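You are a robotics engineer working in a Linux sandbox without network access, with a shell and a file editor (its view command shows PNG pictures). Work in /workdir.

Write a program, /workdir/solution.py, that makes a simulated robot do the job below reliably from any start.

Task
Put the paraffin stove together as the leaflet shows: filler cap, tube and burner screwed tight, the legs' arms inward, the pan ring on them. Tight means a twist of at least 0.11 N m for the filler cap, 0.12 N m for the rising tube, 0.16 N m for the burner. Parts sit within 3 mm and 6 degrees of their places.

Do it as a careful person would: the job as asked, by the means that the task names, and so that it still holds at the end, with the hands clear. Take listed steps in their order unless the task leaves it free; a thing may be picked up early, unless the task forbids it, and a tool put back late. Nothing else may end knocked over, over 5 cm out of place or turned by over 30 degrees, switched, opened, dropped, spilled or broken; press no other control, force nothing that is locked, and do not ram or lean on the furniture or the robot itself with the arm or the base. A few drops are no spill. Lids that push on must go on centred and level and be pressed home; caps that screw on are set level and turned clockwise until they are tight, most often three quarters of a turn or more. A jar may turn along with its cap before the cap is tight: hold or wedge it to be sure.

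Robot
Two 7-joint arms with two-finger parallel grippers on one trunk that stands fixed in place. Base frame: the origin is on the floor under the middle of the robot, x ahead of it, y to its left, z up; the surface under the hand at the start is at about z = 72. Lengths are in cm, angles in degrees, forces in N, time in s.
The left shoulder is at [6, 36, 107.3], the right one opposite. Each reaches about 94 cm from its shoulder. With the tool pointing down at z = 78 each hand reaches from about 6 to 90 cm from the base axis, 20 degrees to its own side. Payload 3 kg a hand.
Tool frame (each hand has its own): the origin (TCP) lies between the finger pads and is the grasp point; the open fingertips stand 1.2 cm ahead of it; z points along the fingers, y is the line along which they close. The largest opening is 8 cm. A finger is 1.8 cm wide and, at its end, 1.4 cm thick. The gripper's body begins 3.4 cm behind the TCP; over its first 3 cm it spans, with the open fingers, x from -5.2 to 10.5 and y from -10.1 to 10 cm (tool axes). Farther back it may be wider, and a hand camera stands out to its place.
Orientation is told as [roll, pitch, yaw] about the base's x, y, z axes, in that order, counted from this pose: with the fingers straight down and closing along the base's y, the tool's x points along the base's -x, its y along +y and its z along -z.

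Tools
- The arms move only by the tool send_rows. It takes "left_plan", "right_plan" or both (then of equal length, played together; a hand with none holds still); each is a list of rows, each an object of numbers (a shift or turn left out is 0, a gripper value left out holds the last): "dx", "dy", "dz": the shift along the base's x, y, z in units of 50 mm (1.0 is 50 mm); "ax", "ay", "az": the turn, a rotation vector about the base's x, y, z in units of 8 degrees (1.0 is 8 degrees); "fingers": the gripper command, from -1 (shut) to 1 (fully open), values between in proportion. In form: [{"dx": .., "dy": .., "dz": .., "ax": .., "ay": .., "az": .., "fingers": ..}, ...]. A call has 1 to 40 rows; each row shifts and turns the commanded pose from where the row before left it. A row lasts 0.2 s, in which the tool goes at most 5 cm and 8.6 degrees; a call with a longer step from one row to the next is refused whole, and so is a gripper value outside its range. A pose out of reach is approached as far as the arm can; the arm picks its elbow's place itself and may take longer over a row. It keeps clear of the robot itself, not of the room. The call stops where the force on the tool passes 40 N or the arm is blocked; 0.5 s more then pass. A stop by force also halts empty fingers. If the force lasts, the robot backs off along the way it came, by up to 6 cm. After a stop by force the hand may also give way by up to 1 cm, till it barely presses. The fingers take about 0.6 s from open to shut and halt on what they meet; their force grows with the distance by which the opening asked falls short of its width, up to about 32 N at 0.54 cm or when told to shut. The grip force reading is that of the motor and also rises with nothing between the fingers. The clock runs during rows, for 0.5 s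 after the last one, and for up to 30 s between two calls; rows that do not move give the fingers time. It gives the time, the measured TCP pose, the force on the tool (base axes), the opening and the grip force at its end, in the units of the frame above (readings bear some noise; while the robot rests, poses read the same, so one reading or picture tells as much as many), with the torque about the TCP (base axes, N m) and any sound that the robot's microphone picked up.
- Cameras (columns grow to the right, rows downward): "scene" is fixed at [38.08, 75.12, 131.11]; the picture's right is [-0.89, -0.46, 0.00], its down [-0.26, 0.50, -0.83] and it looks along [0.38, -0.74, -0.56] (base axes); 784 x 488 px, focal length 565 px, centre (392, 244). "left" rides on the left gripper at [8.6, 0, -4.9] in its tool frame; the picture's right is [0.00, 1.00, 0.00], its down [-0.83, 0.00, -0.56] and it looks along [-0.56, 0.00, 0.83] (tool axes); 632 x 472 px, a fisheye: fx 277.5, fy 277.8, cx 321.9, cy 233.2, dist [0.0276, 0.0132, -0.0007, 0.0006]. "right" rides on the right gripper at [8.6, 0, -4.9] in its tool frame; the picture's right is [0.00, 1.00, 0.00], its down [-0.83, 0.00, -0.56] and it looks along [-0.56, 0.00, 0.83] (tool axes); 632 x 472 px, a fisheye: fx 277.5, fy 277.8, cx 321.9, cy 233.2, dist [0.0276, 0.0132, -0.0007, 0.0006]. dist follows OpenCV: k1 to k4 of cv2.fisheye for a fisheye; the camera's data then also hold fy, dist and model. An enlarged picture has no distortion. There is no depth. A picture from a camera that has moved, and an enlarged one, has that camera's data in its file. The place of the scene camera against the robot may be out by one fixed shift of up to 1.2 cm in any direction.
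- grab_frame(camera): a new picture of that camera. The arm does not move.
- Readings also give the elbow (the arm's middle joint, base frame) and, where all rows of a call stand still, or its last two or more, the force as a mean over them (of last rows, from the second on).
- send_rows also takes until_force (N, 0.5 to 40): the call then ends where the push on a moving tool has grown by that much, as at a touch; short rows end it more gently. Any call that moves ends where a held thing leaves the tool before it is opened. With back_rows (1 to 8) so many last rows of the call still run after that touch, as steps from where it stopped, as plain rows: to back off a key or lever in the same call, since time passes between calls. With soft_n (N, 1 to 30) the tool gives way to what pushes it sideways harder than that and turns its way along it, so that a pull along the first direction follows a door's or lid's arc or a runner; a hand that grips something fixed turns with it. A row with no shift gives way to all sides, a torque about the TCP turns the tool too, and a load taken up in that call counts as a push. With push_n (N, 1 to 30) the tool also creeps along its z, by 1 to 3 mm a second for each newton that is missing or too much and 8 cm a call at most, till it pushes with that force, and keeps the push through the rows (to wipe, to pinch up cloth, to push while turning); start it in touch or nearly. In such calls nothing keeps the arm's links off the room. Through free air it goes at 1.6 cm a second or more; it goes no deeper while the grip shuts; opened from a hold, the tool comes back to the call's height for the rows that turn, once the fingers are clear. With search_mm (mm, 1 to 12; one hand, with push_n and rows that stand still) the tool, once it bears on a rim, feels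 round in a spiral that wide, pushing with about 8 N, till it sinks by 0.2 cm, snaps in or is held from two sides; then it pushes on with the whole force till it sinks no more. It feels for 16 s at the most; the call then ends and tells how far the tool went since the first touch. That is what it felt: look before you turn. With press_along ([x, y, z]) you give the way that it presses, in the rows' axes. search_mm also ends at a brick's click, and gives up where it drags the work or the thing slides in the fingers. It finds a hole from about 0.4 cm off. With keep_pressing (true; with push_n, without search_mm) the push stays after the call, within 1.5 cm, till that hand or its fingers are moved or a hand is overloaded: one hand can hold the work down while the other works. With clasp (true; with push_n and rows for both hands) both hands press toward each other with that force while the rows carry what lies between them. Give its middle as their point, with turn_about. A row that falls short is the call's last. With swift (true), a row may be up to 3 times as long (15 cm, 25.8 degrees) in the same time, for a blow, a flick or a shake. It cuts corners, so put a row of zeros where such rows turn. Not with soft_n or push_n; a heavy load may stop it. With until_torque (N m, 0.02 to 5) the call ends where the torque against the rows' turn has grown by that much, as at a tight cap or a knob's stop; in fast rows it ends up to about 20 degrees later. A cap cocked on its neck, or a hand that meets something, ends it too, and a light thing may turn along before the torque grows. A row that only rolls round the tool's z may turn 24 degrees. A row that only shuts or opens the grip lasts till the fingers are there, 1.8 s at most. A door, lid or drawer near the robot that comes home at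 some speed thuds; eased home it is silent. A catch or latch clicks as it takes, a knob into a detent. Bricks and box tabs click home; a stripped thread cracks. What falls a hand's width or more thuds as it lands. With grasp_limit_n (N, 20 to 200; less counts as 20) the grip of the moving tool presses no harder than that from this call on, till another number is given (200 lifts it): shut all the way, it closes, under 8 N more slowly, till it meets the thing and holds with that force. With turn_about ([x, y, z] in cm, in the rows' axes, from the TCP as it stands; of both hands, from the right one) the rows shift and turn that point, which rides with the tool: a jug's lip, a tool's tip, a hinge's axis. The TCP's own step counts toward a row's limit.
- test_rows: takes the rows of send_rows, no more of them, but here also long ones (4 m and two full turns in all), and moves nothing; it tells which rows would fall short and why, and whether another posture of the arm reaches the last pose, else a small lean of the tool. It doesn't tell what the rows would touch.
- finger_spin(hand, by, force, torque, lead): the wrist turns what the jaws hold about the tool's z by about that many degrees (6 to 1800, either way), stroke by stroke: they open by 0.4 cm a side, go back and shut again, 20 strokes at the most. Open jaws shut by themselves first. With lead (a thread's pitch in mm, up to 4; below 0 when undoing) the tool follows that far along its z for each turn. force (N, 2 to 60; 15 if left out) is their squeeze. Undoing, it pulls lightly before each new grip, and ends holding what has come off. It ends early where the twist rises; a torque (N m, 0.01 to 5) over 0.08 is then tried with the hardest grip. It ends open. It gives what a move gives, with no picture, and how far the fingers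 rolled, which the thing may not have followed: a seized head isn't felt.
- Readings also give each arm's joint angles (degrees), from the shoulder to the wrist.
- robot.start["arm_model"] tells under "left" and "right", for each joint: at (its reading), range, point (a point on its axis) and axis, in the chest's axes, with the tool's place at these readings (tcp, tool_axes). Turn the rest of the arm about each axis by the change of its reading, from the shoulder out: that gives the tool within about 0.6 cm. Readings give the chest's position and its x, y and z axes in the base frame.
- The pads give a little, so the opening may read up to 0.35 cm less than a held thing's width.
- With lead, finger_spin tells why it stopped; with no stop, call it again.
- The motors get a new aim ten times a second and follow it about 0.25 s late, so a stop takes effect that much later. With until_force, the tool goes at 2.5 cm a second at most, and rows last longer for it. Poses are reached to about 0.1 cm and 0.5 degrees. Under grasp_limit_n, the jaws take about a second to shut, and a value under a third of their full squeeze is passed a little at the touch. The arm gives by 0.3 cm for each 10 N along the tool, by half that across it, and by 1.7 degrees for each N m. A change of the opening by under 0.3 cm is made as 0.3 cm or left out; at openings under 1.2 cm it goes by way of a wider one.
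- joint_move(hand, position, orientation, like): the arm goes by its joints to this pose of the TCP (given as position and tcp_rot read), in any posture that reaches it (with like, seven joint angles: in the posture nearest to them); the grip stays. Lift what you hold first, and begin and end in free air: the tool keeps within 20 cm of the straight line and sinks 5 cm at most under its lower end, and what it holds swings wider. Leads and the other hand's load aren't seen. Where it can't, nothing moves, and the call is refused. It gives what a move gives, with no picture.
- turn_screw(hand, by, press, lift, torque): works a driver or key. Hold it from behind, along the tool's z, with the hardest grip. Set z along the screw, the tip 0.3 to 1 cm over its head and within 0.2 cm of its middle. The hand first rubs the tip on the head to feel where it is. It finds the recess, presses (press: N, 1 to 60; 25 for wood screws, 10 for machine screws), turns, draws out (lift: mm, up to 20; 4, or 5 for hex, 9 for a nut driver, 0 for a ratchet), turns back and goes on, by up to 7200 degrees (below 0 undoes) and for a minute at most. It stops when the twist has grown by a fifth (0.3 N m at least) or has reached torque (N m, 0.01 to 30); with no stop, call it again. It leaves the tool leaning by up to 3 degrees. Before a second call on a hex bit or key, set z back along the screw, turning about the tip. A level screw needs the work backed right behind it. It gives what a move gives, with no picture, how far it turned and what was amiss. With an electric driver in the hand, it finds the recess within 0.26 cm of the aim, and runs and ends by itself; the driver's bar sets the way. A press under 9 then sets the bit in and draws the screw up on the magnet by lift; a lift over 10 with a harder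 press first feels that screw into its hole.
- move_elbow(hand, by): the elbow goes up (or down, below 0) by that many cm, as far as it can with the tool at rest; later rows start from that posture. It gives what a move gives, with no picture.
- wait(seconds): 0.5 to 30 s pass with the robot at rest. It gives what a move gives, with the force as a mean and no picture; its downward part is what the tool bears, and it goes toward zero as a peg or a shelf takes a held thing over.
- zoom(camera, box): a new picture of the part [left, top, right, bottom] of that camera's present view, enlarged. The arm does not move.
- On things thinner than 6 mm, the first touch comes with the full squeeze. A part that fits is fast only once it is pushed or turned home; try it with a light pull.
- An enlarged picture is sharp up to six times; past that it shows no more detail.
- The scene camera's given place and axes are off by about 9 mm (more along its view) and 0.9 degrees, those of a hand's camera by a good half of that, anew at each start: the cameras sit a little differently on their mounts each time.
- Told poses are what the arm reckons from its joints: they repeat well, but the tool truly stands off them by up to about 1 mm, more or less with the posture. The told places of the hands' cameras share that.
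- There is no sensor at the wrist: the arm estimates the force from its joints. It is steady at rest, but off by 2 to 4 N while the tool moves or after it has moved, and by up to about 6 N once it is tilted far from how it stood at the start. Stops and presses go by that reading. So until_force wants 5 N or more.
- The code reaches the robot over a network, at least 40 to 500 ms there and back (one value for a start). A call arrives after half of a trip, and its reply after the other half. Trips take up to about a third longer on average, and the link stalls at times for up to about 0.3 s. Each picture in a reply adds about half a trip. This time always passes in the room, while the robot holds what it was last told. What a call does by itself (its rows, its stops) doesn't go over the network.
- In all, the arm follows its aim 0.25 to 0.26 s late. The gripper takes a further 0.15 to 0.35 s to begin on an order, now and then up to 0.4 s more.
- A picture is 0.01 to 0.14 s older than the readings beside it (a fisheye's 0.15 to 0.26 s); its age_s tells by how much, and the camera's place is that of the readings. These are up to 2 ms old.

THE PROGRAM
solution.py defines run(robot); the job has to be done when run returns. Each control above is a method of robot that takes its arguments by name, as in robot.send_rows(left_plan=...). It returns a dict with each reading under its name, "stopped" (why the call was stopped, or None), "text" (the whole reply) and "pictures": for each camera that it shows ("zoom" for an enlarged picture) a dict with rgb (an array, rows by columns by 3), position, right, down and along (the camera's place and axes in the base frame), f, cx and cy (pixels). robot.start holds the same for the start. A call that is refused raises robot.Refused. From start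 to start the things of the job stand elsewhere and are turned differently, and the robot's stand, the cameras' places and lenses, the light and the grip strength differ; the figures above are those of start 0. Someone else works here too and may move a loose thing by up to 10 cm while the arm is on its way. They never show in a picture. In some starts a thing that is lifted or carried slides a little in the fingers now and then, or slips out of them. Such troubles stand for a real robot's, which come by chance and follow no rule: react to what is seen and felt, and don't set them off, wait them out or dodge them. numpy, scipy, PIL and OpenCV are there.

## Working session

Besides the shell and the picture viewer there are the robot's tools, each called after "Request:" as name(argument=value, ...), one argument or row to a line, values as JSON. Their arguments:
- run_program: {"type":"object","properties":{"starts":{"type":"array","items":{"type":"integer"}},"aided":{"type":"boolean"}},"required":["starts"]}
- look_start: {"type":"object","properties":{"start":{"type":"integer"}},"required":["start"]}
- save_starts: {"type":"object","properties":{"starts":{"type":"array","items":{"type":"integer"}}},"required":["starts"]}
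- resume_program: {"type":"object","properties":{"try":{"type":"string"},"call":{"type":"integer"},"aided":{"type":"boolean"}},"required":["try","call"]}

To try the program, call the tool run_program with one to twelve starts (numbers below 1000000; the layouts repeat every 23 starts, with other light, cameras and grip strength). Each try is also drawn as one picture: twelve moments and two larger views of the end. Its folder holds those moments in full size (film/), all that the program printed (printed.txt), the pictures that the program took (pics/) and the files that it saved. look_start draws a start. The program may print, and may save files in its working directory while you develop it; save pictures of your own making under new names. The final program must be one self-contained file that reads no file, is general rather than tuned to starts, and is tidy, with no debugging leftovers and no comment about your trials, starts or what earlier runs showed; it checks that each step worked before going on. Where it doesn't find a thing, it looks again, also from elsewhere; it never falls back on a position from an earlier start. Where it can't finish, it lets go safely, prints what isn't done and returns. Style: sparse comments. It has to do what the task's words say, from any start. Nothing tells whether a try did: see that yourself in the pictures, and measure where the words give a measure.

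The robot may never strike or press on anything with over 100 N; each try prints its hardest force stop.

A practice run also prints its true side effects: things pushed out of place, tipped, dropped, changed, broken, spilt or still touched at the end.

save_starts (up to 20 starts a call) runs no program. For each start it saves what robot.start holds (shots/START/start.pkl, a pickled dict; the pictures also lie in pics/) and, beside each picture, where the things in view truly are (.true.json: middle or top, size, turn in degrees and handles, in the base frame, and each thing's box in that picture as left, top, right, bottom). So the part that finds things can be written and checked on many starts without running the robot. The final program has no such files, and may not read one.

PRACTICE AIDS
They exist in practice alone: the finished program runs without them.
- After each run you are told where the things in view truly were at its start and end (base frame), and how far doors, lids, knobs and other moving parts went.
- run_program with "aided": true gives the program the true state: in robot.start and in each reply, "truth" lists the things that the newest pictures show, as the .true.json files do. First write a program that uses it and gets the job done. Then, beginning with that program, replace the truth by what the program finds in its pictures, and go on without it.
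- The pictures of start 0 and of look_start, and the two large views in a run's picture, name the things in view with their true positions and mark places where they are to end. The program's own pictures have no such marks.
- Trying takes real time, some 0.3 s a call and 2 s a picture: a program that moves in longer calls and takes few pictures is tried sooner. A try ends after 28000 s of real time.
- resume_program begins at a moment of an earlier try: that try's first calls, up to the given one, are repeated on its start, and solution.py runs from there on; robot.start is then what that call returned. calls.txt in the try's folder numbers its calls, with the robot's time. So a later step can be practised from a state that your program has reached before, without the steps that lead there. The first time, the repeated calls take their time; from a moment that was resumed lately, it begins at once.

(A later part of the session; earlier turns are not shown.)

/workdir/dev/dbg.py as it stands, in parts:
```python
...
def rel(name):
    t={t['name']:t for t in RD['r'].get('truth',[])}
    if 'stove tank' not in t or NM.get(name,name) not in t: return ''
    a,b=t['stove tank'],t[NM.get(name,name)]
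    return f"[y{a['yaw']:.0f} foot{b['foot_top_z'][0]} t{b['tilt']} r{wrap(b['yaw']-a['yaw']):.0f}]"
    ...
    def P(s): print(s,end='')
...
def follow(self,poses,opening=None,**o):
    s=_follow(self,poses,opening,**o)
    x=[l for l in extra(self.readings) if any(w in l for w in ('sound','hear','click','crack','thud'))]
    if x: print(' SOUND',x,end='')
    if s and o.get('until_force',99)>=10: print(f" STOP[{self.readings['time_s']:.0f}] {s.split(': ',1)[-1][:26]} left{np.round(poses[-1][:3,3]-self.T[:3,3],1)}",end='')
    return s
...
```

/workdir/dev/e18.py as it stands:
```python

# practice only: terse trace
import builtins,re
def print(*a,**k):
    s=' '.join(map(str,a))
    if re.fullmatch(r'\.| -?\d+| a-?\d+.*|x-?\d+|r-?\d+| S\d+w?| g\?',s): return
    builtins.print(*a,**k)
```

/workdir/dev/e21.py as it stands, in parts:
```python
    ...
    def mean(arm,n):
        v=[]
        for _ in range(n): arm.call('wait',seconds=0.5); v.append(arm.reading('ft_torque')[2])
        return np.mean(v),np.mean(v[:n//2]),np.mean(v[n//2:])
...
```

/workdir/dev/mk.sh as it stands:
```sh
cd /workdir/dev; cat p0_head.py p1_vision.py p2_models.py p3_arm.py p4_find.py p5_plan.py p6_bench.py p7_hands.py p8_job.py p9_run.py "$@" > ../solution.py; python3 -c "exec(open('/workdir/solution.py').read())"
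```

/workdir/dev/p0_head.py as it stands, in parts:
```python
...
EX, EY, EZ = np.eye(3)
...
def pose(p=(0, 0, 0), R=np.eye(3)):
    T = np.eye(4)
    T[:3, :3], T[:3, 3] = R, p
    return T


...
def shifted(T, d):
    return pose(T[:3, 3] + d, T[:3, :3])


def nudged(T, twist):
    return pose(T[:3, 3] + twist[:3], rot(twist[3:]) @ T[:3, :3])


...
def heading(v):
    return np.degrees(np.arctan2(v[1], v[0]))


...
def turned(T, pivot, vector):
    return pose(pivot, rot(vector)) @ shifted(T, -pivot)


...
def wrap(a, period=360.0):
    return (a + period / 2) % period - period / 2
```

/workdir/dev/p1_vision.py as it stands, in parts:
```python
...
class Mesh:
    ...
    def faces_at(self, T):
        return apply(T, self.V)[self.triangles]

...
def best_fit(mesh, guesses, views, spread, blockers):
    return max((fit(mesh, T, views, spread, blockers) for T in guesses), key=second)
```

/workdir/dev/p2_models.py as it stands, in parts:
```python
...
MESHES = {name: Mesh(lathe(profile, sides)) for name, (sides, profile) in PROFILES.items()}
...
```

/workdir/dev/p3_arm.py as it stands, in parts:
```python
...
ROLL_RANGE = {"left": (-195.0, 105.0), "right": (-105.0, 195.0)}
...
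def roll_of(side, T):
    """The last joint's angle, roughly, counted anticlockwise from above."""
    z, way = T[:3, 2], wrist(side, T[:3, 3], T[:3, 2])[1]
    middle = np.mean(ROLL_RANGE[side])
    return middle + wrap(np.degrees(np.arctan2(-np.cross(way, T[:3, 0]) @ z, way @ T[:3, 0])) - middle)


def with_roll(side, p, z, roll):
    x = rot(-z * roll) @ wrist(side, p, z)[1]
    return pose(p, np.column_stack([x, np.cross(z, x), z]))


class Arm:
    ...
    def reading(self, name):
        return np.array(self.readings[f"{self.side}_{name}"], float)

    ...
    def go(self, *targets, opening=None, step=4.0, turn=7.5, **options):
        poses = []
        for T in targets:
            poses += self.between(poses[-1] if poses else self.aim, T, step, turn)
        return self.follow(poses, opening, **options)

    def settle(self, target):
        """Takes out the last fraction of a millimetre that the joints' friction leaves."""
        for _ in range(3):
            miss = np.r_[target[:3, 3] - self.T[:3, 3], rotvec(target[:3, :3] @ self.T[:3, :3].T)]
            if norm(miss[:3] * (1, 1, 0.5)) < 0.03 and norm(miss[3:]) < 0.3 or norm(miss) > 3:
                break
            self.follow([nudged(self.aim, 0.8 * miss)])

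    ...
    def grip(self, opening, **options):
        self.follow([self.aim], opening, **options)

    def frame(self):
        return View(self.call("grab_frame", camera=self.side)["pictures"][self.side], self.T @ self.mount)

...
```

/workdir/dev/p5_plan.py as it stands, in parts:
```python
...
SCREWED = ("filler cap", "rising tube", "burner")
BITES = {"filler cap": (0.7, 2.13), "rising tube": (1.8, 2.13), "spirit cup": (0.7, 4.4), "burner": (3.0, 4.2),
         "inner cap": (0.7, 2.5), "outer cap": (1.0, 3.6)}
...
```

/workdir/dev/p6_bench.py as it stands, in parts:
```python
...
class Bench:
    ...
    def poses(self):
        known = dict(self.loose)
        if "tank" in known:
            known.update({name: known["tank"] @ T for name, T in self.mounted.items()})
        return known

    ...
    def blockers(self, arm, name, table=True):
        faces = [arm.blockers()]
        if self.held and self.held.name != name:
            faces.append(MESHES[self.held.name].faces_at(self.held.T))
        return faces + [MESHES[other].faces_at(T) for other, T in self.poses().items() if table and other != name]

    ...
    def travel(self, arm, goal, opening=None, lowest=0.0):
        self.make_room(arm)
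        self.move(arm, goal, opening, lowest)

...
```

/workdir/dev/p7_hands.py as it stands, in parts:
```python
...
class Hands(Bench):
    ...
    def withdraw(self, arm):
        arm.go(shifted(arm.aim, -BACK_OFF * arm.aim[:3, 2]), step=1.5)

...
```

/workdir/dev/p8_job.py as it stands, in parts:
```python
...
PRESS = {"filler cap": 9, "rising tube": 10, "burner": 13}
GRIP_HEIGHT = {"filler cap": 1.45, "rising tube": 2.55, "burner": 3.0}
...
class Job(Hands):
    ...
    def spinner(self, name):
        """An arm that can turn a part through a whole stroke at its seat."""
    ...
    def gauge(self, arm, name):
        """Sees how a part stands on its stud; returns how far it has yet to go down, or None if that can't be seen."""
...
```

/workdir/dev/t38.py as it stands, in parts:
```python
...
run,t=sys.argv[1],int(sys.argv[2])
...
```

Request:
run_program(
  starts=[233,234,235,316],
  aided=true,
)

```text
start 233: the program ran to its end; ended at 1028 s after 826 calls; force stops 0; side effects: none; picture: runs/083_start233/film.png
truly, at the start (base frame, cm): stove tank middle [77.0, 6.7, 76.0], turned -91.0 degrees; stove leg middle [73.2, -5.1, 80.8], turned -92.0 degrees; stove leg middle [78.7, -5.3, 80.8], turned -92.0 degrees; stove leg middle [84.2, -5.5, 80.8], turned -92.0 degrees; pan ring middle [71.6, -27.0, 72.4], turned 130.0 degrees; spirit cup middle [61.6, 34.9, 72.6], turned -88.0 degrees; inner burner cap middle [86.6, 37.2, 72.6], turned 173.0 degrees; outer burner cap middle [68.9, 20.9, 72.9], turned 125.0 degrees; filler cap middle [61.7, 11.1, 72.7], turned 12.0 degrees; rising tube middle [81.9, 30.5, 73.1], turned 49.0 degrees; burner middle [64.5, 2.5, 74.0], turned 158.0 degrees; leg holder middle [79.0, -6.8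, 73.8], turned -92.0 degrees
truly, at the end (base frame, cm): stove tank middle [74.7, 12.3, 76.0], turned 42.0 degrees; stove leg middle [73.2, -5.1, 80.8], turned -92.0 degrees; stove leg middle [78.7, -5.3, 80.8], turned -92.0 degrees; stove leg middle [84.2, -5.5, 80.8], turned -92.0 degrees; pan ring middle [71.6, -27.0, 72.4], turned 130.0 degrees; spirit cup middle [74.7, 11.3, 83.0], turned 177.0 degrees; inner burner cap middle [86.6, 37.2, 72.6], turned 173.0 degrees; outer burner cap middle [68.9, 20.9, 72.9], turned 125.0 degrees; filler cap middle [77.7, 8.1, 79.9], turned 145.0 degrees; rising tube middle [74.8, 11.3, 81.4], turned 26.0 degrees; burner middle [74.8, 11.3, 84.7], turned 51.0 degrees; sheave middle [61.5, -61.5, 72.8], turned -90.0 degrees

[61] tank l c1 0/0>74,10,72 L74
[91] filler l c1 10/10>70,10,80 L87 F30 H91 gap0.34 TROUBLE[105] filler cap didn't go home; H91 gap0.27 TROUBLE[116] filler cap didn't go home; H90 gap0.43 TROUBLE[128] filler cap didn't go home; H90 C86
  filler cap set [y-91 foot79.7 t0 r102] a5 a4 a2 a12 a20 a4! a15 a4 done [y-158 foot79.2 t0 r102] twist 0.12+-0.03 at 9N then r103]
[371] tank l c0 0/0>73,12,72 L78 -burner
[410] rising l c1 0/0>78,27,73 L78 H64 -rising
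[428] rising l c5 38/52>73,12,80 False -rising
[453] rising l c5 38/52>73,12,80 L85 H82 C81
  rising tube set [y-177 foot79.5 t0 r-16] a9 a2 a7 a2 a8 done [y154 foot79.0 t0 r-16] twist 0.27+-0.03 at 10N then r-16]
[712] spirit l c0 0/0>74,12,82 L81 H79 C83
[753] burner l c0 0/0>74,12,83 L81 STOP[755] the held thing left the to left[-0.   0.1  4.4] TROUBLE[755] held thing left tool; commanded pose; !burner TROUBLE[755] burner slipped out of fingers;
[782] burner l c0 0/0>74,12,83 L82 H80 C76
  burner set [y122 foot83.2 t0 r35] a6 a14 a15 done [y86 foot82.7 t0 r9] twist 0.28+-0.02 at 13N then r9]The stove is assembled.
TRUE

start 234: the program ran to its end; ended at 1027 s after 799 calls; force stops 0; side effects: none; picture: runs/083_start234/film.png
truly, at the start (base frame, cm): stove tank middle [80.7, 6.8, 76.0], turned -88.0 degrees; stove leg middle [75.3, -6.1, 80.8], turned -83.0 degrees; stove leg middle [80.8, -5.4, 80.8], turned -83.0 degrees; stove leg middle [86.2, -4.8, 80.8], turned -83.0 degrees; pan ring middle [79.4, -20.3, 72.4], turned 94.0 degrees; spirit cup middle [87.0, 45.2, 72.6], turned 107.0 degrees; inner burner cap middle [79.9, 18.5, 72.6], turned 93.0 degrees; outer burner cap middle [74.6, 43.5, 72.9], turned 57.0 degrees; filler cap middle [68.6, 26.3, 72.7], turned -149.0 degrees; rising tube middle [74.0, 19.9, 73.1], turned -129.0 degrees; burner middle [78.8, 32.0, 74.0], turned 104.0 degrees; leg holder middle [81.2, -6.8, 73.8], turned -83.0 degrees
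truly, at the end (base frame, cm): stove tank middle [75.7, 6.7, 76.0], turned 130.0 degrees; stove leg middle [75.3, -6.1, 80.8], turned -83.0 degrees; stove leg middle [80.8, -5.4, 80.8], turned -83.0 degrees; stove leg middle [86.2, -4.8, 80.8], turned -83.0 degrees; pan ring middle [79.4, -20.3, 72.4], turned 94.0 degrees; spirit cup middle [76.8, 6.7, 83.0], turned 25.0 degrees; inner burner cap middle [79.9, 18.5, 72.6], turned 93.0 degrees; outer burner cap middle [74.6, 43.5, 72.9], turned 57.0 degrees; filler cap middle [80.1, 9.5, 79.9], turned 40.0 degrees; rising tube middle [76.8, 6.7, 81.4], turned -6.0 degrees; burner middle [76.8, 6.7, 84.7], turned 1.0 degrees; sheave middle [66.5, -56.5, 72.8], turned -90.0 degrees

[60] tank l c0 0/0>74,9,72 L77 -rising
[94] filler l c0 0/0>70,9,80 L89 F21 H86 C77
  filler cap set [y-88 foot79.7 t0 r-91] a6 a2 a2 a3 a3 a3 a4 done [y-114 foot79.2 t0 r-90] twist 0.07+-0.02 at 9N then r-91]
[353] rising l c4 15/16>70,28,73 L71 H61
[390] rising l c5 38/52>75,7,80 L87 STOP[392] the held thing left the to left[-0.1  0.  -0.4] !rising TROUBLE[392] rising tube slipped out of fingers;
[418] rising l c5 38/52>75,7,80 L84 H84 C83
  rising tube set [y-118 foot79.5 t0 r-137] a4 a10 a4 a4 a4 a5 a13 done [y-164 foot79.0 t0 r-136] twist 0.11+-0.03 at 10N then r-136]
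[735] spirit l c2 18/18>76,7,82 L89 H83 C88
[777] burner l c0 0/0>76,7,83 L82 H80 C81
  burner set [y-168 foot83.2 t0 r-104] a4 a11 a14 done [y162 foot82.7 t0 r-128] twist 0.28+-0.04 at 13N then r-129]The stove is assembled.
TRUE

start 235: the program ran to its end; ended at 1292 s after 836 calls; force stops 0; side effects: none; picture: runs/083_start235/film.png
truly, at the start (base frame, cm): stove tank middle [80.6, 9.8, 76.0], turned 14.0 degrees; stove leg middle [70.4, -3.3, 80.8], turned -120.0 degrees; stove leg middle [75.2, -6.0, 80.8], turned -120.0 degrees; stove leg middle [79.9, -8.8, 80.8], turned -120.0 degrees; pan ring middle [78.9, -24.2, 72.4], turned 47.0 degrees; spirit cup middle [87.3, 45.1, 72.6], turned 43.0 degrees; inner burner cap middle [85.8, 26.6, 72.6], turned -109.0 degrees; outer burner cap middle [80.3, 23.3, 72.9], turned 107.0 degrees; filler cap middle [81.2, 32.5, 72.7], turned -110.0 degrees; rising tube middle [65.4, 16.4, 73.1], turned 75.0 degrees; burner middle [75.6, 49.2, 74.0], turned -2.0 degrees; leg holder middle [74.6, -7.4, 73.8], turned -120.0 degrees
truly, at the end (base frame, cm): stove tank middle [78.0, 13.7, 76.0], turned 96.0 degrees; stove leg middle [70.4, -3.3, 80.8], turned -120.0 degrees; stove leg middle [75.2, -6.0, 80.8], turned -120.0 degrees; stove leg middle [79.9, -8.8, 80.8], turned -120.0 degrees; pan ring middle [78.9, -24.2, 72.4], turned 47.0 degrees; spirit cup middle [78.9, 13.1, 83.0], turned -65.0 degrees; inner burner cap middle [85.8, 26.6, 72.6], turned -109.0 degrees; outer burner cap middle [73.5, 28.1, 72.9], turned 107.0 degrees; filler cap middle [83.2, 13.6, 79.9], turned -37.0 degrees; rising tube middle [78.9, 13.1, 81.4], turned -84.0 degrees; burner middle [78.9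, 13.1, 84.7], turned -151.0 degrees; sheave middle [66.5, -56.5, 72.8], turned -90.0 degrees

[78] tank l c1 0/0>75,15,72 L81 -outer 
[115] filler l c0 0/0>75,11,80 L85 F35 H89 C78
  filler cap set [y-6 foot79.7 t0 r-133] a19 a3! a3 a12 a23 a5! done [y-71 foot79.2 t0 r-133] twist 0.20+-0.02 at 15N then r-133]
[413] tank l c0 0/0>76,14,72 L76
[460] rising l c5 31/31>66,32,73 L76 H81
[508] rising l c4 38/52>76,14,80 L85 H80 C86
  rising tube set [y-77 foot79.5 t0 r-179] a4 a7 a11 a2 a2 a2 a7 a9 a6 a3 a5 a7 done [y-144 foot79.0 t0 r-180] twist 0.12+-0.03 at 10N then r-179]
[926] spirit l c2 18/18>77,13,82 L88 H86 C89
[974] burner l c0 0/0>77,13,83 L82 H77 C77
  burner set [y-171 foot83.2 t0 r140] a4 a15 a16 a14! done [y137 foot82.7 t0 r117] twist 0.35+-0.04 at 22N then r113]The stove is assembled.
TRUE

start 316: the program ran to its end; ended at 1027 s after 775 calls; force stops 0; side effects: none; picture: runs/083_start316/film.png
truly, at the start (base frame, cm): stove tank middle [70.3, -2.1, 76.0], turned 2.0 degrees; stove leg middle [78.7, -14.8, 80.8], turned -94.0 degrees; stove leg middle [84.2, -15.3, 80.8], turned -94.0 degrees; stove leg middle [89.6, -15.7, 80.8], turned -94.0 degrees; pan ring middle [69.0, -34.4, 72.4], turned -113.0 degrees; spirit cup middle [87.0, 41.5, 72.6], turned 72.0 degrees; inner burner cap middle [76.4, 21.6, 72.6], turned 120.0 degrees; outer burner cap middle [81.7, 14.9, 72.9], turned -125.0 degrees; filler cap middle [82.0, 22.8, 72.7], turned -171.0 degrees; rising tube middle [72.5, 14.4, 73.1], turned 135.0 degrees; burner middle [63.2, 15.1, 74.0], turned 41.0 degrees; sheave middle [61.5, -66.5, 72.8], turned -90.0 degrees; sheave middle [61.5, -76.5, 72.8], turned -90.0 degrees
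truly, at the end (base frame, cm): stove tank middle [69.5, 0.3, 76.0], turned 131.0 degrees; stove leg middle [78.7, -14.8, 80.8], turned -94.0 degrees; stove leg middle [84.2, -15.3, 80.8], turned -94.0 degrees; stove leg middle [89.6, -15.7, 80.8], turned -94.0 degrees; pan ring middle [69.0, -34.4, 72.4], turned -113.0 degrees; spirit cup middle [70.6, 0.3, 83.0], turned -36.0 degrees; inner burner cap middle [76.4, 21.6, 72.6], turned 120.0 degrees; outer burner cap middle [81.7, 14.9, 72.9], turned -125.0 degrees; filler cap middle [73.8, 3.1, 79.9], turned -72.0 degrees; rising tube middle [70.6, 0.3, 81.4], turned -106.0 degrees; burner middle [70.6, 0.3, 84.7], turned -60.0 degrees

[57] tank r c0 0/0>67,0,72 L74
[90] filler l c1 10/10>67,-4,80 L91 F43 H93 C92
  filler cap set [y2 foot79.7 t0 r157] a5 a10 a22 a23! done [y-59 foot79.2 t0 r157] twist 0.24+-0.03 at 15N then r158] -pan ri
[346] tank l c0 0/0>69,-1,72 L82
[382] rising l c3 17/16>65,24,73 L76 H62
[422] rising l c4 38/52>69,-1,80 L86 H85 C86
  rising tube set [y-75 foot79.5 t0 r122] a11 a6 a10 done [y-105 foot79.0 t0 r122] twist 0.26+-0.03 at 10N then r123]
[704] spirit l c1 18/18>70,-0,82 L87 H88 C90
[746] burner l c0 0/0>70,-0,83 L87 H85 C83
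  burner set [y-152 foot83.2 t0 r-166] a4 a12 a12 done [y179 foot82.7 t0 r172] twist 0.35+-0.03 at 13N then r169]The stove is assembled.
TRUE
```

```bash
cd /workdir/dev; for f in e2[0-8].py; do echo "== $f: $(head -1 $f | cut -c1-150)"; done; grep -l "until_torque" e*.py; ls ../runs | tail -40 | tr '\n' ' '; grep -n "BITES\b.*=" -A6 p5_plan.py | head -30; grep -n '"filler cap"' p2_models.py p0_head.py | cut -c1-220; grep -n '"rising tube"' p2_models.py | cut -c1-220
```

```text
== e20.py: # practice only: reads the twist about z while screwing
== e21.py: # practice only: mean twist about z at rest, and the highest until_torque that stops a pressed turn
== e22.py: # practice only: which until_torque limits stop a pressed turn, on a free thread and on a seated one
== e23.py: # practice only: which until_torque limits stop a pressed turn, on a free thread and on a seated one
== e24.py: # practice only: does a harder press turn a finished part any further?
== e25.py: # practice only: does a harder press turn a finished part any further?
== e26.py: # practice only: every twist in detail
== e27.py: # practice only: the regrip at the burner's seat, step by step
== e28.py: # practice only: does a harder press turn a finished part any further?
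e21.py
e22.py
e23.py
e5.py
065_start316 065_start321 066_start316 067_start321 068_start316 069_start311 070_start311 070_start316 070_start7 071_start316 072_start311 073_start311 074_start231 074_start232 074_start233 074_start301 074_start306 074_start311 075_start311 076_start316 077_start233 077_start301 077_start306 078_start306 079_start306 080_start306 081_start233 081_start234 081_start235 081_start236 081_start301 081_start306 082_start233 082_start234 082_start235 082_start316 083_start233 083_start234 083_start235 083_start316 4:BITES = {"filler cap": (0.7, 2.13), "rising tube": (1.8, 2.13), "spirit cup": (0.7, 4.4), "burner": (3.0, 4.2),
5-         "inner cap": (0.7, 2.5), "outer cap": (1.0, 3.6)}
6-STEEP = [10, -10, 0]
7-LEANING, SLANTED, CROSSWISE = ([tilt * way for tilt in tilts for way in (1, -1)] for tilts in (
8-    (18, 26, 31, 36), (42, 48, 52), (62, 69, 74, 90, 106, 111, 118, 132, 138, 159)))
9-TILTS = STEEP + LEANING + SLANTED + CROSSWISE + [180]
10-PAD_CORNERS = np.array([(x, 0, 1.25) for x in (-0.88, 0.88)])
p2_models.py:42:    "filler cap": (12, [(0, 1.0), (0.52, 1.0), (0.52, 0), (1.1, 0), (1.1, 1.2), (0.8, 1.4), (0, 1.4)]),
p2_models.py:64:SMALL = ("filler cap", "rising tube", "spirit cup", "burner", "inner cap", "outer cap")
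p2_models.py:67:SEATS = {"filler cap": (*FILLER_AT, 7.2), "rising tube": (0, 0, 7.0), "spirit cup": (0, 0, 10.4),
43:    "rising tube": (12, [(0, 1.2), (0.43, 1.2), (0.43, 0.08), (0.52, 0), (1.1, 0), (1.1, 2.2), (0.75, 2.4), (0.75, 3.2),
64:SMALL = ("filler cap", "rising tube", "spirit cup", "burner", "inner cap", "outer cap")
67:SEATS = {"filler cap": (*FILLER_AT, 7.2), "rising tube": (0, 0, 7.0), "spirit cup": (0, 0, 10.4),
```

```bash
cd /workdir/dev; cat p2_models.py; cat p3_arm.py
```

```text
# ---------------------------------------------------------------- shapes of the things

SOCKET_RADIUS, SOCKET_FLOOR, SOCKET_TOP, SOCKET_ANGLES = 7.04, 2.0, 5.0, (90, 210, 330)
FILLER_AT, DOME_TOP = (0.0, -4.3), 6.5


def tank_mesh():
    dome = [(4.45 + 1.74 * np.cos(t), 4.27 + 2.0 * np.sin(t)) for t in np.linspace(0, 1.3, 7)]
    pump = [(0, 0), (0.9, 0), (0.9, 1.25), (1.04, 1.25), (1.04, 2.06), (0.2, 2.06), (0.2, 3.2),
            (0.9, 3.34), (0.9, 3.55), (0, 3.8)]
    neck = [(0, 5.3), (1.1, 5.3), (1.1, 7.2), (0.48, 7.2), (0.48, 7.92), (0.4, 8.1), (0, 8.1)]
    socket = [(0.82, 0.52, 0), (0.855, 0.555, SOCKET_TOP), (0.72, 0.42, SOCKET_TOP), (0.57, 0.27, 4.7)]
    return Mesh(
        lathe([(0, 1.54), (6.265, 1.54), (6.265, 1.7), (6.19, 1.9)] + dome + [(0, DOME_TOP)]),
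        lathe([(0, 6), (1.2, 6), (1.2, 7.0), (0.385, 7.0), (0.385, 7.85), (0.29, 8.0), (0, 8.0)], 24),
        lathe(neck, 24, pose((*FILLER_AT, 0))),
        lathe(pump, 20, flat(0, 0, 0, 30) @ pose((5.6, 0, 4.65), rot((0, 68, 0)))),
        *[stack(socket, flat(0, 0, 0, a) @ pose((SOCKET_RADIUS, 0, 0))) for a in SOCKET_ANGLES])


def pad_edges(opening):
    lines = []
    for side in (1, -1):
        for ends in (((0.741, 0.15, 1.083), (0.741, 0.85, 1.083)), ((0.865, 0.954, 0.85), (0.865, 0.954, -0.45)),
                     ((0.78, 0.811, -0.584), (-0.72, 0.811, -0.584)), ((-0.807, 0.12, -0.584), (-0.807, 0.75, -0.584))):
            lines.append([(x, side * (opening / 2 + y), z) for x, y, z in ends])
    return Mesh(wires=lines)


def finger_faces(opening):
    """Slightly oversized fingers and palm, as what hides things from the hand's camera."""
    solids = [box((-2.2, -10.2, -10), (2.2, 10.2, -3.3))]
    for side in (1, -1):
        for low, high in (((-0.95, -0.04, -0.66), (0.95, 1.6, 1.3)), ((-1.0, 0.75, -1.6), (1.0, 2.4, -0.5)),
                          ((-1.1, 1.2, -3.4), (1.1, 2.9, -1.5))):
            y = sorted(side * (opening / 2 + v) for v in (low[1], high[1]))
            solids.append(box((low[0], y[0], low[2]), (high[0], y[1], high[2])))
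    return Mesh(*solids).faces_at(np.eye(4))


PROFILES = {
    "filler cap": (12, [(0, 1.0), (0.52, 1.0), (0.52, 0), (1.1, 0), (1.1, 1.2), (0.8, 1.4), (0, 1.4)]),
    "rising tube": (12, [(0, 1.2), (0.43, 1.2), (0.43, 0.08), (0.52, 0), (1.1, 0), (1.1, 2.2), (0.75, 2.4), (0.75, 3.2),
                         (0.9, 3.2), (0.9, 3.4), (0.385, 3.4), (0.385, 4.5), (0.29, 4.7), (0, 4.7)]),
    "spirit cup": (48, [(0.45, 0), (2.0, 0), (2.2, 0.2), (2.2, 1.2), (2.05, 1.2), (2.05, 0.5), (2.02, 0.4),
                        (1.95, 0.33), (1.85, 0.3), (0.45, 0.3), (0.45, 0)]),
    "burner": (48, [(0, 1.2), (0.43, 1.2), (0.43, 0), (1.3, 0), (1.3, 1.6), (2.1, 2.1), (2.1, 3.2), (0.8, 3.2),
                    (0.8, 3.85), (0.65, 4.0), (0, 4.0)]),
    "inner cap": (48, [(0, 1.0), (0.9, 1.0), (0.9, 0), (1.25, 0), (1.25, 1.15), (1.1, 1.3), (0, 1.3)]),
    "outer cap": (48, [(0, 1.0), (1.44, 0), (1.8, 0), (1.8, 1.55), (1.4, 1.8), (0, 1.8)]),
    "pan ring": (48, [(4.8, 0), (6.2, 0), (6.2, 0.77), (4.8, 0.77), (4.8, 0)]),
}
MESHES = {name: Mesh(lathe(profile, sides)) for name, (sides, profile) in PROFILES.items()}
MESHES["tank"] = tank_mesh()
LEGS = ("first leg", "second leg", "third leg")
MESHES.update(dict.fromkeys(LEGS, Mesh(sheet([(-0.5, 14.1), (-0.5, 0), (0.5, 0), (0.5, 16), (-0.1, 16), (-0.5, 15.5),
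                                              (-0.5, 15.2), (-3.4, 15.2), (-3.4, 14.7)], 0.2), short_edges=3.0)))
LEG_TOP = np.array([-1.2, 0, 15.0])
LEG_ARM, LEG_SHAFT = np.linspace((-3.2, 0, 15.2), (0.3, 0, 15.2), 8), np.linspace((0, 0, 0.4), (0, 0, 15.6), 16)
SLOTS = [pose((0, y, 0.8)) for y in (-5.5, 0, 5.5)]
SLOT_WALLS = [(1.4, 1.1, 0), (1.4, 1.1, 2.8), (0.68, 0.38, 2.8), (0.57, 0.27, 2.5)]
MESHES["holder"] = Mesh(box((-3, -8, 0), (3, 8, 0.8)), *[stack(SLOT_WALLS, T) for T in SLOTS])

SMALL = ("filler cap", "rising tube", "spirit cup", "burner", "inner cap", "outer cap")
ORDER = SMALL + LEGS + ("pan ring",)
SOCKETS = [flat(0, 0, 0, a) @ pose((SOCKET_RADIUS, 0, SOCKET_FLOOR)) for a in SOCKET_ANGLES]
SEATS = {"filler cap": (*FILLER_AT, 7.2), "rising tube": (0, 0, 7.0), "spirit cup": (0, 0, 10.4),
         "burner": (0, 0, 10.7), "inner cap": (0, 0, 13.9), "outer cap": (0, 0, 13.9), "pan ring": (0, 0, 17.2)}
TINTS = {"inner cap": "cool", "outer cap": "dark", "pan ring": "dark", **dict.fromkeys(LEGS, "cool")}


# ---------------------------------------------------------------- one arm

SHOULDERS = {"left": np.array([6.0, 36.0, 107.3]), "right": np.array([6.0, -36.0, 107.3])}
ROLL_RANGE = {"left": (-195.0, 105.0), "right": (-105.0, 195.0)}
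FULL_REACH, STRAIGHT_ELBOW = 71.9, 26.8


def wrist(side, p, z):
    """Distance from the shoulder to the wrist, and the way from the tool's axis to the wrist."""
    to_shoulder = SHOULDERS[side] - (p - 20.7 * z)
    way = unit(to_shoulder - (to_shoulder @ z) * z)
    return norm(to_shoulder - 8.8 * way), way


def roll_of(side, T):
    """The last joint's angle, roughly, counted anticlockwise from above."""
    z, way = T[:3, 2], wrist(side, T[:3, 3], T[:3, 2])[1]
    middle = np.mean(ROLL_RANGE[side])
    return middle + wrap(np.degrees(np.arctan2(-np.cross(way, T[:3, 0]) @ z, way @ T[:3, 0])) - middle)


def with_roll(side, p, z, roll):
    x = rot(-z * roll) @ wrist(side, p, z)[1]
    return pose(p, np.column_stack([x, np.cross(z, x), z]))


class Arm:
    def __init__(self, robot, side, readings):
        self.robot, self.side, self.readings = robot, side, readings
        self.aim = self.T
        picture = self.call("grab_frame", camera=side)["pictures"][side]
        self.mount = inv(self.T) @ pose(picture["position"], Rotation.from_matrix(
            np.column_stack([picture["right"], picture["down"], picture["along"]])).as_matrix())
        self.lens = View(picture, np.eye(4))

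    def reading(self, name):
        return np.array(self.readings[f"{self.side}_{name}"], float)

    @property
    def T(self):
        turn = Rotation.from_euler("xyz", self.reading("tcp_rot"), degrees=True).as_matrix()
        return pose(self.reading("position"), turn @ DOWN)

    @property
    def opening(self):
        return float(self.reading("opening"))

    @property
    def squeeze(self):
        return float(self.reading("grasp_force"))

    def call(self, name, **arguments):
        reply = getattr(self.robot, name)(**arguments)
        self.readings.update(reply)
        return reply

    def rows(self, poses, opening=None):
        rows, last = [], self.aim
        for T in poses:
            step = np.r_[(T[:3, 3] - last[:3, 3]) / 5, rotvec(T[:3, :3] @ last[:3, :3].T) / 8]
            rows.append(dict(zip(("dx", "dy", "dz", "ax", "ay", "az"), map(float, step))))
            last = T
        if opening is not None:
            rows[0]["fingers"] = float(np.clip(opening / 4 - 1, -1, 1))
        return rows

    def follow(self, poses, opening=None, **options):
        """Sends the tool through the poses; returns why it stopped early, if it did."""
        for i in range(0, len(poses), 40):
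            part = poses[i:i + 40]
            stopped = self.call("send_rows", **{f"{self.side}_plan": self.rows(part, opening)}, **options)["stopped"]
            off = inv(part[-1]) @ self.T
            self.aim = self.T if stopped or norm(off[:3, 3]) > 0.16 or norm(rotvec(off)) > 0.9 else part[-1]
            if stopped or (i + 40 < len(poses) and (norm(off[:3, 3]) > 0.8 or norm(rotvec(off)) > 1)):
                return stopped or f"the {self.side} hand fell short"
        return None

    def between(self, A, B, step=4.0, turn=7.5):
        """Poses from A to B on a straight line, the last joint keeping within its range."""
        rolls = roll_of(self.side, A), roll_of(self.side, B)

        def rolling(s):
            T = A + s * (B - A)
            return with_roll(self.side, T[:3, 3], unit(T[:3, 2]), rolls[0] + s * (rolls[1] - rolls[0]))

        def straight(s):
            return nudged(A, s * np.r_[B[:3, 3] - A[:3, 3], rotvec(B[:3, :3] @ A[:3, :3].T)])

        at = straight if abs(rolls[1] - rolls[0]) < 60 else rolling
        count = max(1, int(np.ceil(norm(B[:3, 3] - A[:3, 3]) / step)))
        while True:
            poses = [at(s) for s in np.linspace(0, 1, count + 1)]
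            widest = max(norm(rotvec(P[:3, :3] @ Q[:3, :3].T)) for P, Q in zip(poses, poses[1:]))
            if widest <= turn:
                return poses[1:]
            count = max(count + 1, int(count * widest / turn))

    def go(self, *targets, opening=None, step=4.0, turn=7.5, **options):
        poses = []
        for T in targets:
            poses += self.between(poses[-1] if poses else self.aim, T, step, turn)
        return self.follow(poses, opening, **options)

    def settle(self, target):
        """Takes out the last fraction of a millimetre that the joints' friction leaves."""
        for _ in range(3):
            miss = np.r_[target[:3, 3] - self.T[:3, 3], rotvec(target[:3, :3] @ self.T[:3, :3].T)]
            if norm(miss[:3] * (1, 1, 0.5)) < 0.03 and norm(miss[3:]) < 0.3 or norm(miss) > 3:
                break
            self.follow([nudged(self.aim, 0.8 * miss)])

    def restore_elbow(self):
        """Rows can't bend back an elbow that has gone past straight; its joints can, with the tool staying put."""
        angles = self.reading("joint angles")
        past = STRAIGHT_ELBOW - angles[3]
        if past > 5:
            self.call("joint_move", hand=self.side, position=self.reading("position").tolist(),
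                      orientation=self.reading("tcp_rot").tolist(),
                      like=(angles + past * np.array([0, -1.1, 0, 2, 0, -0.9, 0])).tolist())
            self.aim = self.T

    def can_reach(self, *targets):
        poses = [self.aim]
        for T in targets:
            poses += self.between(poses[-1], T, 25, 60)
        return "fall short" not in self.robot.test_rows(**{f"{self.side}_plan": self.rows(poses[1:41])})["text"]

    def grip(self, opening, **options):
        self.follow([self.aim], opening, **options)

    def frame(self):
        return View(self.call("grab_frame", camera=self.side)["pictures"][self.side], self.T @ self.mount)

    def look(self, point, radius):
        """An enlarged picture of a ball around a point in the base frame."""
        camera = self.T @ self.mount
        q = apply(inv(camera), point)
        u, v = self.lens.project(q) + 0.5
        half = float(np.clip(self.lens.f[0] * np.arcsin(min(radius / norm(q), 0.8)), 53, 200))
        u, v = float(np.clip(u, half, 632 - half)), float(np.clip(v, half, 472 - half))
        reply = self.call("zoom", camera=self.side, box=[u - half, v - half, u + half, v + half])
        return View(reply["pictures"]["zoom"], camera)

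    def blockers(self):
        return apply(self.T, finger_faces(self.opening))

    def calibrate(self):
        """Finds the camera's true seat on the hand from its view of the open finger pads."""
        T, half = self.T, self.opening / 2
        self.mount = pose(-pad_shift(View(self.frame().picture, self.mount), half)) @ self.mount
        views = [self.look(apply(T, (0, side * (half + 0.5), 0.2)), 1.9) for side in (1, -1)]
        pads, doubt = pad_edges(self.opening), (1, 1, 1, 1.5, 1.5, 1.5)
        found, score = fit(pads, fit(pads, T, views, doubt, search=0.3)[0], views, doubt)
        if score > 0.7:
            self.mount = inv(found) @ T @ self.mount
        return score


def pad_shift(view, half):
    """Where the dark pads seem to be in the tool's frame, to a millimetre or so."""
    along, across = (-0.4, 0, 0.4, 0.8), (-0.6, 0, 0.6)
    dark = [(0.865, y, z) for y in (0.45, 0.83) for z in along] + [(x, y, -0.584) for x in across for y in (0.2, 0.68)]
    light = ([(0.865, 1.1, z) for z in along] + [(x, 0.96, -0.6) for x in across]
             + [(0.85, y, 1.28) for y in (0.3, 0.7)] + [(-1.1, y, -0.584) for y in (0.2, 0.6)])
    P = np.array([(x, side * (half + y), z) for x, y, z in dark + light for side in (1, -1)])
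    sign = np.repeat([-1 / len(dark)] * len(dark) + [1 / len(light)] * len(light), 2)
    level = 0.45 * np.median(view.smooth[100:400, 100:530])
    best = np.zeros(3)
    for ticks in (np.arange(-2.1, 2.11, 0.14), np.arange(-0.2, 0.21, 0.04)):
        shifts = best + np.array(list(itertools.product(ticks, repeat=3)))
        grey = view.sample(view.project(shifts[:, None] + P)).mean(-1)
        best = shifts[(np.tanh(2.5 * (grey / level - 1)) @ sign).argmax()]
    return best
```

```bash
cd /workdir/dev; cat e23.py; for d in ../runs/07[4-9]* ../runs/08[01]*; do echo "== $d"; tail -c 900 $d/printed.txt; done | cut -c1-420 | tail -90
```

```text
# practice only: which until_torque limits stop a pressed turn, on a free thread and on a seated one
_init3=Job.__init__
def init3(b,robot):
    _init3(b,robot)
    und=b.undone; b.undone=lambda: [n for n in und() if n in SMALL[:1]]
    sc=b.screw
    def ladder(arm,name,limits):
        opening=BITES[name][1]+0.8; out=[]
        def grip_pose(above=0.0):
            T=b.poses()[name]
            G=with_roll(arm.side,T[:3,3]+EZ*(GRIP_HEIGHT[name]+above),-EZ,ROLL_RANGE[arm.side][1]-90)
            return nudged(G,np.r_[0,0,0,0,0,wrap(heading(T[:3,0])-heading(G[:3,0]),30)])
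        b.travel(arm,grip_pose(4),opening); b.gauge(arm,name)
        for limit in limits:
            arm.go(grip_pose(),step=.5); b.gauge(arm,name); arm.go(grip_pose()); arm.settle(grip_pose()); arm.grip(0,grasp_limit_n=200)
            arm.frame(); r0=rel(name); y0=heading(arm.T[:3,0])
            f=arm.follow; got=[]
            def follow(poses,opening=None,**o):
                s=f(poses,opening,until_torque=limit,**o); got.append(s); return s
            arm.follow=follow; a=Job.twist(b,arm,name,24); del arm.follow
            d=wrap(y0-heading(arm.T[:3,0])); b.mounted[name]=b.mounted[name]@flat(0,0,0,24-d)
            out.append(f"{limit}:{'STOP' if got[0] else 'ran'} {d:.0f}/{a:.0f} {r0.split()[-1][:-1]}>{rel(name).split()[-1][1:-1]}")
            arm.go(shifted(arm.aim,EZ*0.03*max(arm.reading('force')[2]-2,0))); arm.grip(opening)
        b.withdraw(arm); return ' | '.join(out)
    def screw(arm,name):
        builtins.print(f"\n  {name} free:",ladder(arm,name,(0.12,0.16,0.2)),end='')
        sc(arm,name)
        builtins.print(f"\n  {name} seated:",ladder(arm,name,(0.2,0.25,0.25,0.3,0.35,0.4)),end='')
    b.screw=screw
Job.__init__=init3
_p2=print
def print(*a,**k):
    if 'the torque grew' not in ' '.join(map(str,a)): _p2(*a,**k)
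== ../runs/079_start306
start 719.4 [y-78 foot82.7 t0 r34] cup [y-78 foot82.4 t0 r129] tube [y-78 foot79.0 t0 r137] p [74.58  9.45 85.72] F [ 1.6  0.  -0.5] T [-0.05  0.22  0.08] w 5.04 0.2 q7 69.5
gripped 721.5 [y-78 foot82.7 t0 r35] cup [y-78 foot82.4 t0 r129] tube [y-78 foot79.0 t0 r137] p [74.59  9.44 85.73] F [ 1.2 -0.1  1.2] T [-0.02  0.15  0.11] w 4.11 23.1 q7 70.0
None 
turned 723.7 [y-80 foot82.7 t0 r15] cup [y-80 foot82.4 t0 r129] tube [y-80 foot79.0 t0 r136] p [74.78  9.47 85.58] F [-1.2  1.5 13.3] T [-0.02 -0.1   0.42] w 4.14 23.1 q7 48.5
None 
turned 725.9 [y-85 foot82.7 t0 r9] cup [y-85 foot82.4 t0 r129] tube [y-85 foot79.0 t0 r137] p [74.69  9.46 85.35] F [-3.2  0.5 17. ] T [0.28 0.04 0.54] w 4.11 23.3 q7 27.1
None 
turned 728.2 [y-97 foot82.7 t0 r5] cup [y-97 foot82.4 t0 r130] tube [y-97 foot79.0 t0 r137] p [74.79  9.48 85.33] F [-0.1  2.3 15.6] T [0.2  0.14 0.38] w 4.05 21.9 q7 5.1
== ../runs/080_start306
-77 foot82.4 t0 r129] p [74.53  9.57 85.82] hd -145 F [ 0.8 -0.4  0.9] T [-0.03  0.14  0.  ] w 5.04 0.2
gripped 710.5 [y-77 foot82.7 t0 r23] cup [y-77 foot82.4 t0 r129] p [74.53  9.55 85.83] hd -145 F [ 0.4 -0.3  1.2] T [-0.01  0.11  0.  ] w 4.14 22.6
None ["left joints allow a turn about the tool's z of: [260.0, -100.0]"]
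turned 712.7 [y-78 foot82.7 t0 r15] cup [y-78 foot82.4 t0 r129] p [74.65  9.52 85.49] hd -168 F [-1.1 -0.5 11.6] T [0.07 0.15 0.25] w 4.05 20.3
None ["left joints allow a turn about the tool's z of: [240.0, -130.0]"]
turned 714.9 [y-89 foot82.7 t0 r9] cup [y-89 foot82.4 t0 r130] p [74.74  9.45 85.14] hd 168 F [-1.2 -1.2 14. ] T [0.29 0.23 0.46] w 4.17 23.4
None ["left joints allow a turn about the tool's z of: [210.0, -150.0]"]
turned 717.1 [y-101 foot82.7 t0 r8] cup [y-101 foot82.4 t0 r129] p [74.71  9.47 84.86] hd 144 F [-1.1  0.2 14.6] T [0.03 0.17 0.43] w 4.2 23.3
== ../runs/081_start233

[57] tank l c1 0/0>74,10,72 L74
[86] filler l c1 10/10>70,10,80 L87 F30 H91 C85
  filler cap set [y-91 foot79.7 t0 r104] a3 a2 a8 a2 a13 a21 done [y-142 foot79.2 t0 r104] 
[260] tank l c1 0/0>73,10,72 L79
[299] rising l c1 0/0>78,27,73 L78 H66
[336] rising l c5 42/48>73,10,80 L86 H81 C83
  rising tube set [y-141 foot79.5 t0 r-82] a9 a6 a5 a9 done [y-171 foot79.0 t0 r-81] 
[544] spirit l c0 0/0>74,10,82 L83 H81e(0,-2,0) C83
[592] burner r c2 26/26>74,10,83 L74 H77 C84
  burner set [y-171 foot83.2 t0 r-36] a20 a18 a24 done [y125 foot82.7 t0 r-55] 13N:23 T0.22 dz0.01 r-55>-55The stove is assembled.
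TRUE 
== ../runs/081_start234

[59] tank l c0 0/0>74,9,72 L78
[92] filler l c0 0/0>70,9,80 L90 F20 H86 C78
  filler cap set [y-88 foot79.7 t0 r-91] a5 a4 a6 a4 a4 a2 a3 a4 done [y-123 foot79.2 t0 r-90] 
[298] rising l c7 0/0>64,21,73 L69 H86
[339] rising l c5 42/48>74,8,79 L86 H83 d0.1/6 C82
  rising tube set [y-123 foot79.5 t0 r-50] a3 a3 a6 a3 a2 a2 a8 a7 done [y-163 foot79.0 t0 r-51] 
[592] spirit l c2 18/18>75,7,82 L88 H85 C87 0.08,-0.17,0
[632] burner l c0 0/0>75,7,83 L82 H79 gap0.36 TROUBLE[648] burner didn't go home; H77 d0.5/0 C81
  burner set [y-162 foot83.2 t0 r-123] a12 a24 done [y161 foot82.7 t0 r-143] 13N:23 T0.24 dz-0.02 r-143>-143The stove is assembled.
TRUE 
== ../runs/081_start235

[73] tank l c1 0/0>75,15,72 L81
[109] filler l c0 0/0>75,11,80 L86 F35 H89 C79
  filler cap set [y-6 foot79.7 t0 r-134] a11 a16 a4 done [y-37 foot79.2 t0 r-133]  -outer 
[320] rising l c4 10/10>63,27,73 L80 H81 d0.1/16 -rising
[367] rising l c3 38/52>78,14,80 L82 H84 C85
  rising tube set [y-37 foot79.5 t0 r170] a5 a4 a6 a12 done [y-65 foot79.0 t0 r170] 
[621] spirit l c2 18/18>79,14,82 L87 H88 C88
[670] burner l c0 0/0>79,14,83 L83 H75 C77
  burner set [y-65 foot83.2 t0 r33] a3 a9 a23 done [y-102 foot82.7 t0 r14] 13N:12 T0.41 dz-0.21 r14>14The stove is assembled.
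TRUE 
== ../runs/081_start236
 -filler
[57] tank l c0 0/0>70,6,72 L83
[97] filler r c1 10/10>73,3,80 L89 F31 H92 C89
  filler cap set [y47 foot79.7 t0 r107] a4 a4 a4 a10 done [y25 foot79.2 t0 r107] 
[274] rising l c3 38/52>72,7,80 L77 H76 C75
  rising tube set [y25 foot79.5 t0 r136] a2 a2 a3 a3 a3 a8 a3 a3 a2 a7 done [y-15 foot79.0 t0 r136] 
[528] tank r c0 0/0>71,4,72 L80
[566] spirit l c1 10/10>71,4,82 L90 H93 C91
[606] burner l c0 0/0>71,4,83 L89 H85 C84
  burner set [y-14 foot83.2 t0 r-36] a6 a14 a15 done [y-51 foot82.7 t0 r-53] 13N:14 T0.28 dz-0.33 r-53>-53The stove is assembled.
TRUE 
== ../runs/081_start301

[56] tank l c1 0/0>71,9,72 L76
[90] filler l c1 18/18>72,5,80 L87 F22 H90 C89
  filler cap set [y19 foot79.7 t0 r172] a6 a3 a9 a3 a2 a2 a3 a2 a8 a4 a3 a10 done [y-40 foot79.2 t0 r172] 
[366] rising l c3 38/52>76,9,80 L75 STOP[369] the held thing left the to left[-0.1 -0.   0.1] TROUBLE[369] held thing left tool; commanded pose; !rising TROUBLE[369] rising tube slipped out of fingers;
[399] rising l c3 39/52>76,9,80 L81 H79 C84
  rising tube set [y-40 foot79.5 t0 r151] a2 a5 a5 a2 a11 a4 done [y-70 foot79.0 t0 r151]  STOP[606] the force on the tool chan left[ 0.   0.1 -1. ] -spirit TROUBLE[607] fingers met something beside spirit ;
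[634] spirit l c1 0/0>76,9,82 L83 H82 C85
[673] burner l c0 0/0>76,9,83 L80 H79 C76
  burner set [y-71 foot83.2 t0 r58] a5 a14 a14 done [y-106 foot82.7 t0 r44] 13N:6 T0.41 dz-0.25 r44>44The stove is assembled.
TRUE 
== ../runs/081_start306

[57] tank l c0 0/0>71,11,72 L76
[87] filler l c0 0/0>69,7,80 L91 F23 H86 C94
  filler cap set [y-27 foot79.7 t0 r165] a2 a4 a2 a2 a2 a5 a5 a4 a3 a4 a6 done [y-65 foot79.2 t0 r165] 
[305] rising l c5 39/52>74,10,80 L81 H73 C76
  rising tube set [y-65 foot79.5 t0 r147] a3 a3 a6 a4 a10 done [y-94 foot79.0 t0 r147] 
[540] spirit l c0 0/0>74,9,82 L82 H83 C81
[580] burner l c0 0/0>74,9,83 L86 H79 C78
  burner set [y-93 foot83.2 t0 r44] a6 a8 a15 done [y-123 foot82.7 t0 r19] 13N:8 T0.62 dz-0.32 r19>20The stove is assembled.
TRUE 
```

```bash
cd /workdir/runs/083_start234; ls ck_* | sort -t_ -k2 -n | tr '\n' ' '; grep -n "" calls.txt | sed -n '1,3p;100,130p' | cut -c1-170
```

```text
ck_0.0.pkl ck_31.6.pkl ck_71.4.pkl ck_94.1.pkl ck_109.7.pkl ck_323.0.pkl ck_352.8.pkl ck_364.4.pkl ck_390.0.pkl ck_391.9.pkl ck_398.7.pkl ck_418.1.pkl ck_435.0.pkl ck_711.0.pkl ck_735.1.pkl ck_753.7.pkl ck_776.6.pkl ck_792.5.pkl 1:1 0.1 s grab_frame
2:2 0.3 s grab_frame
3:3 0.5 s grab_frame
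100:100 136.7 s zoom
101:101 137.8 s send_rows
102:102 138.6 s send_rows
103:103 139.4 s send_rows
104:104 140.2 s send_rows
105:105 141.4 s send_rows
106:106 144.0 s send_rows
107:107 144.1 s grab_frame
108:108 148.1 s send_rows
109:109 148.2 s grab_frame
110:110 150.6 s send_rows
111:111 152.8 s send_rows
112:112 156.1 s send_rows
113:113 156.2 s zoom
114:114 156.6 s zoom
115:115 157.7 s send_rows
116:116 158.6 s send_rows
117:117 159.8 s send_rows
118:118 162.6 s send_rows
119:119 162.7 s grab_frame
120:120 166.7 s send_rows
121:121 166.8 s grab_frame
122:122 169.2 s send_rows
123:123 170.8 s send_rows
124:124 174.1 s send_rows
125:125 174.2 s zoom
126:126 174.6 s zoom
127:127 175.7 s send_rows
128:128 176.5 s send_rows
129:129 177.3 s send_rows
130:130 178.1 s send_rows
```

```bash
cd /workdir/dev; cat > e30.py <<'EOF'
# practice only: twist profile of a seated part against a control with open fingers
def run(robot):
    b=Job(robot); name=[n for n in SCREWED if n in b.tight][-1]; arm=b.spinner(name); opening=BITES[name][1]+0.8
    def grip_pose(above=0.0):
        T=b.poses()[name]
        G=with_roll(arm.side,T[:3,3]+EZ*(GRIP_HEIGHT[name]+above),-EZ,ROLL_RANGE[arm.side][1]-60)
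        return nudged(G,np.r_[0,0,0,0,0,wrap(heading(T[:3,0])-heading(G[:3,0]),30)])
    def ready(shut):
        arm.go(with_roll(arm.side,grip_pose()[:3,3],-EZ,roll_of(arm.side,arm.aim)),grip_pose(),step=.5,turn=20); b.gauge(arm,name); arm.go(grip_pose()); arm.settle(grip_pose())
        if shut: arm.grip(0,grasp_limit_n=200)
    def turn(a,shut,**o):
        rows=int(np.ceil(a/5)); poses=[nudged(arm.aim,np.r_[0,0,0,0,0,-a*k/rows]) for k in range(rows+1)]
        y0=heading(arm.T[:3,0]); s=type(arm).follow(arm,poses[:1]+poses,**o,**({'push_n':PRESS[name]} if shut else {}))
        arm.aim=pose((*poses[-1][:2,3],arm.T[2,3]),poses[-1][:3,:3]) if not s else arm.T
        return s,wrap(y0-heading(arm.T[:3,0]))
    def let_go():
        arm.go(shifted(arm.aim,EZ*0.03*max(arm.reading('force')[2]-2,0))); arm.grip(opening)
        T=b.loose['tank']; v=arm.frame(); part=b.poses()[name]
        b.loose['tank']=best_fit(MESHES['tank'],[turned(T,part[:3,3],-EZ*a) for a in range(0,61,6)],[v],(0.15,0.15,0.06,0,0,3),[arm.blockers(),MESHES[name].faces_at(part)])[0]
    b.travel(arm,grip_pose(4),opening); P=builtins.print
    for shut in (0,1,1):
        ready(shut); arm.frame(); r=rel(name); t=[]; w=[]
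        for k in range(20): turn(3,shut); t.append(arm.reading('ft_torque')[2]); w.append(arm.opening)
        P('shut' if shut else 'open',f"F{arm.squeeze:.0f} mean {np.mean(t):.2f}",' '.join(f"{100*x:.0f}" for x in t)); let_go(); P('  ',r,rel(name))
    for shut,limits in ((0,(.05,.08,.12,.16)),(1,(.16,.2,.25,.3,.35))):
        out=[]
        for L in limits:
            ready(shut); s,d=turn(48,shut,until_torque=L); out.append(f"{L}:{'STOP' if s else 'ran'} {d:.0f}"); let_go()
        P('shut' if shut else 'open',' | '.join(out),rel(name))
    b.withdraw(arm)
_p2=print
def print(*a,**k):
    if 'the torque grew' not in ' '.join(map(str,a)): _p2(*a,**k)
EOF
sh mk.sh dbg.py e11.py e18.py e30.py; grep -E " (323.0|711.0) s" ../runs/083_start234/calls.txt
```

```text
264 323.0 s send_rows
559 711.0 s send_rows
```

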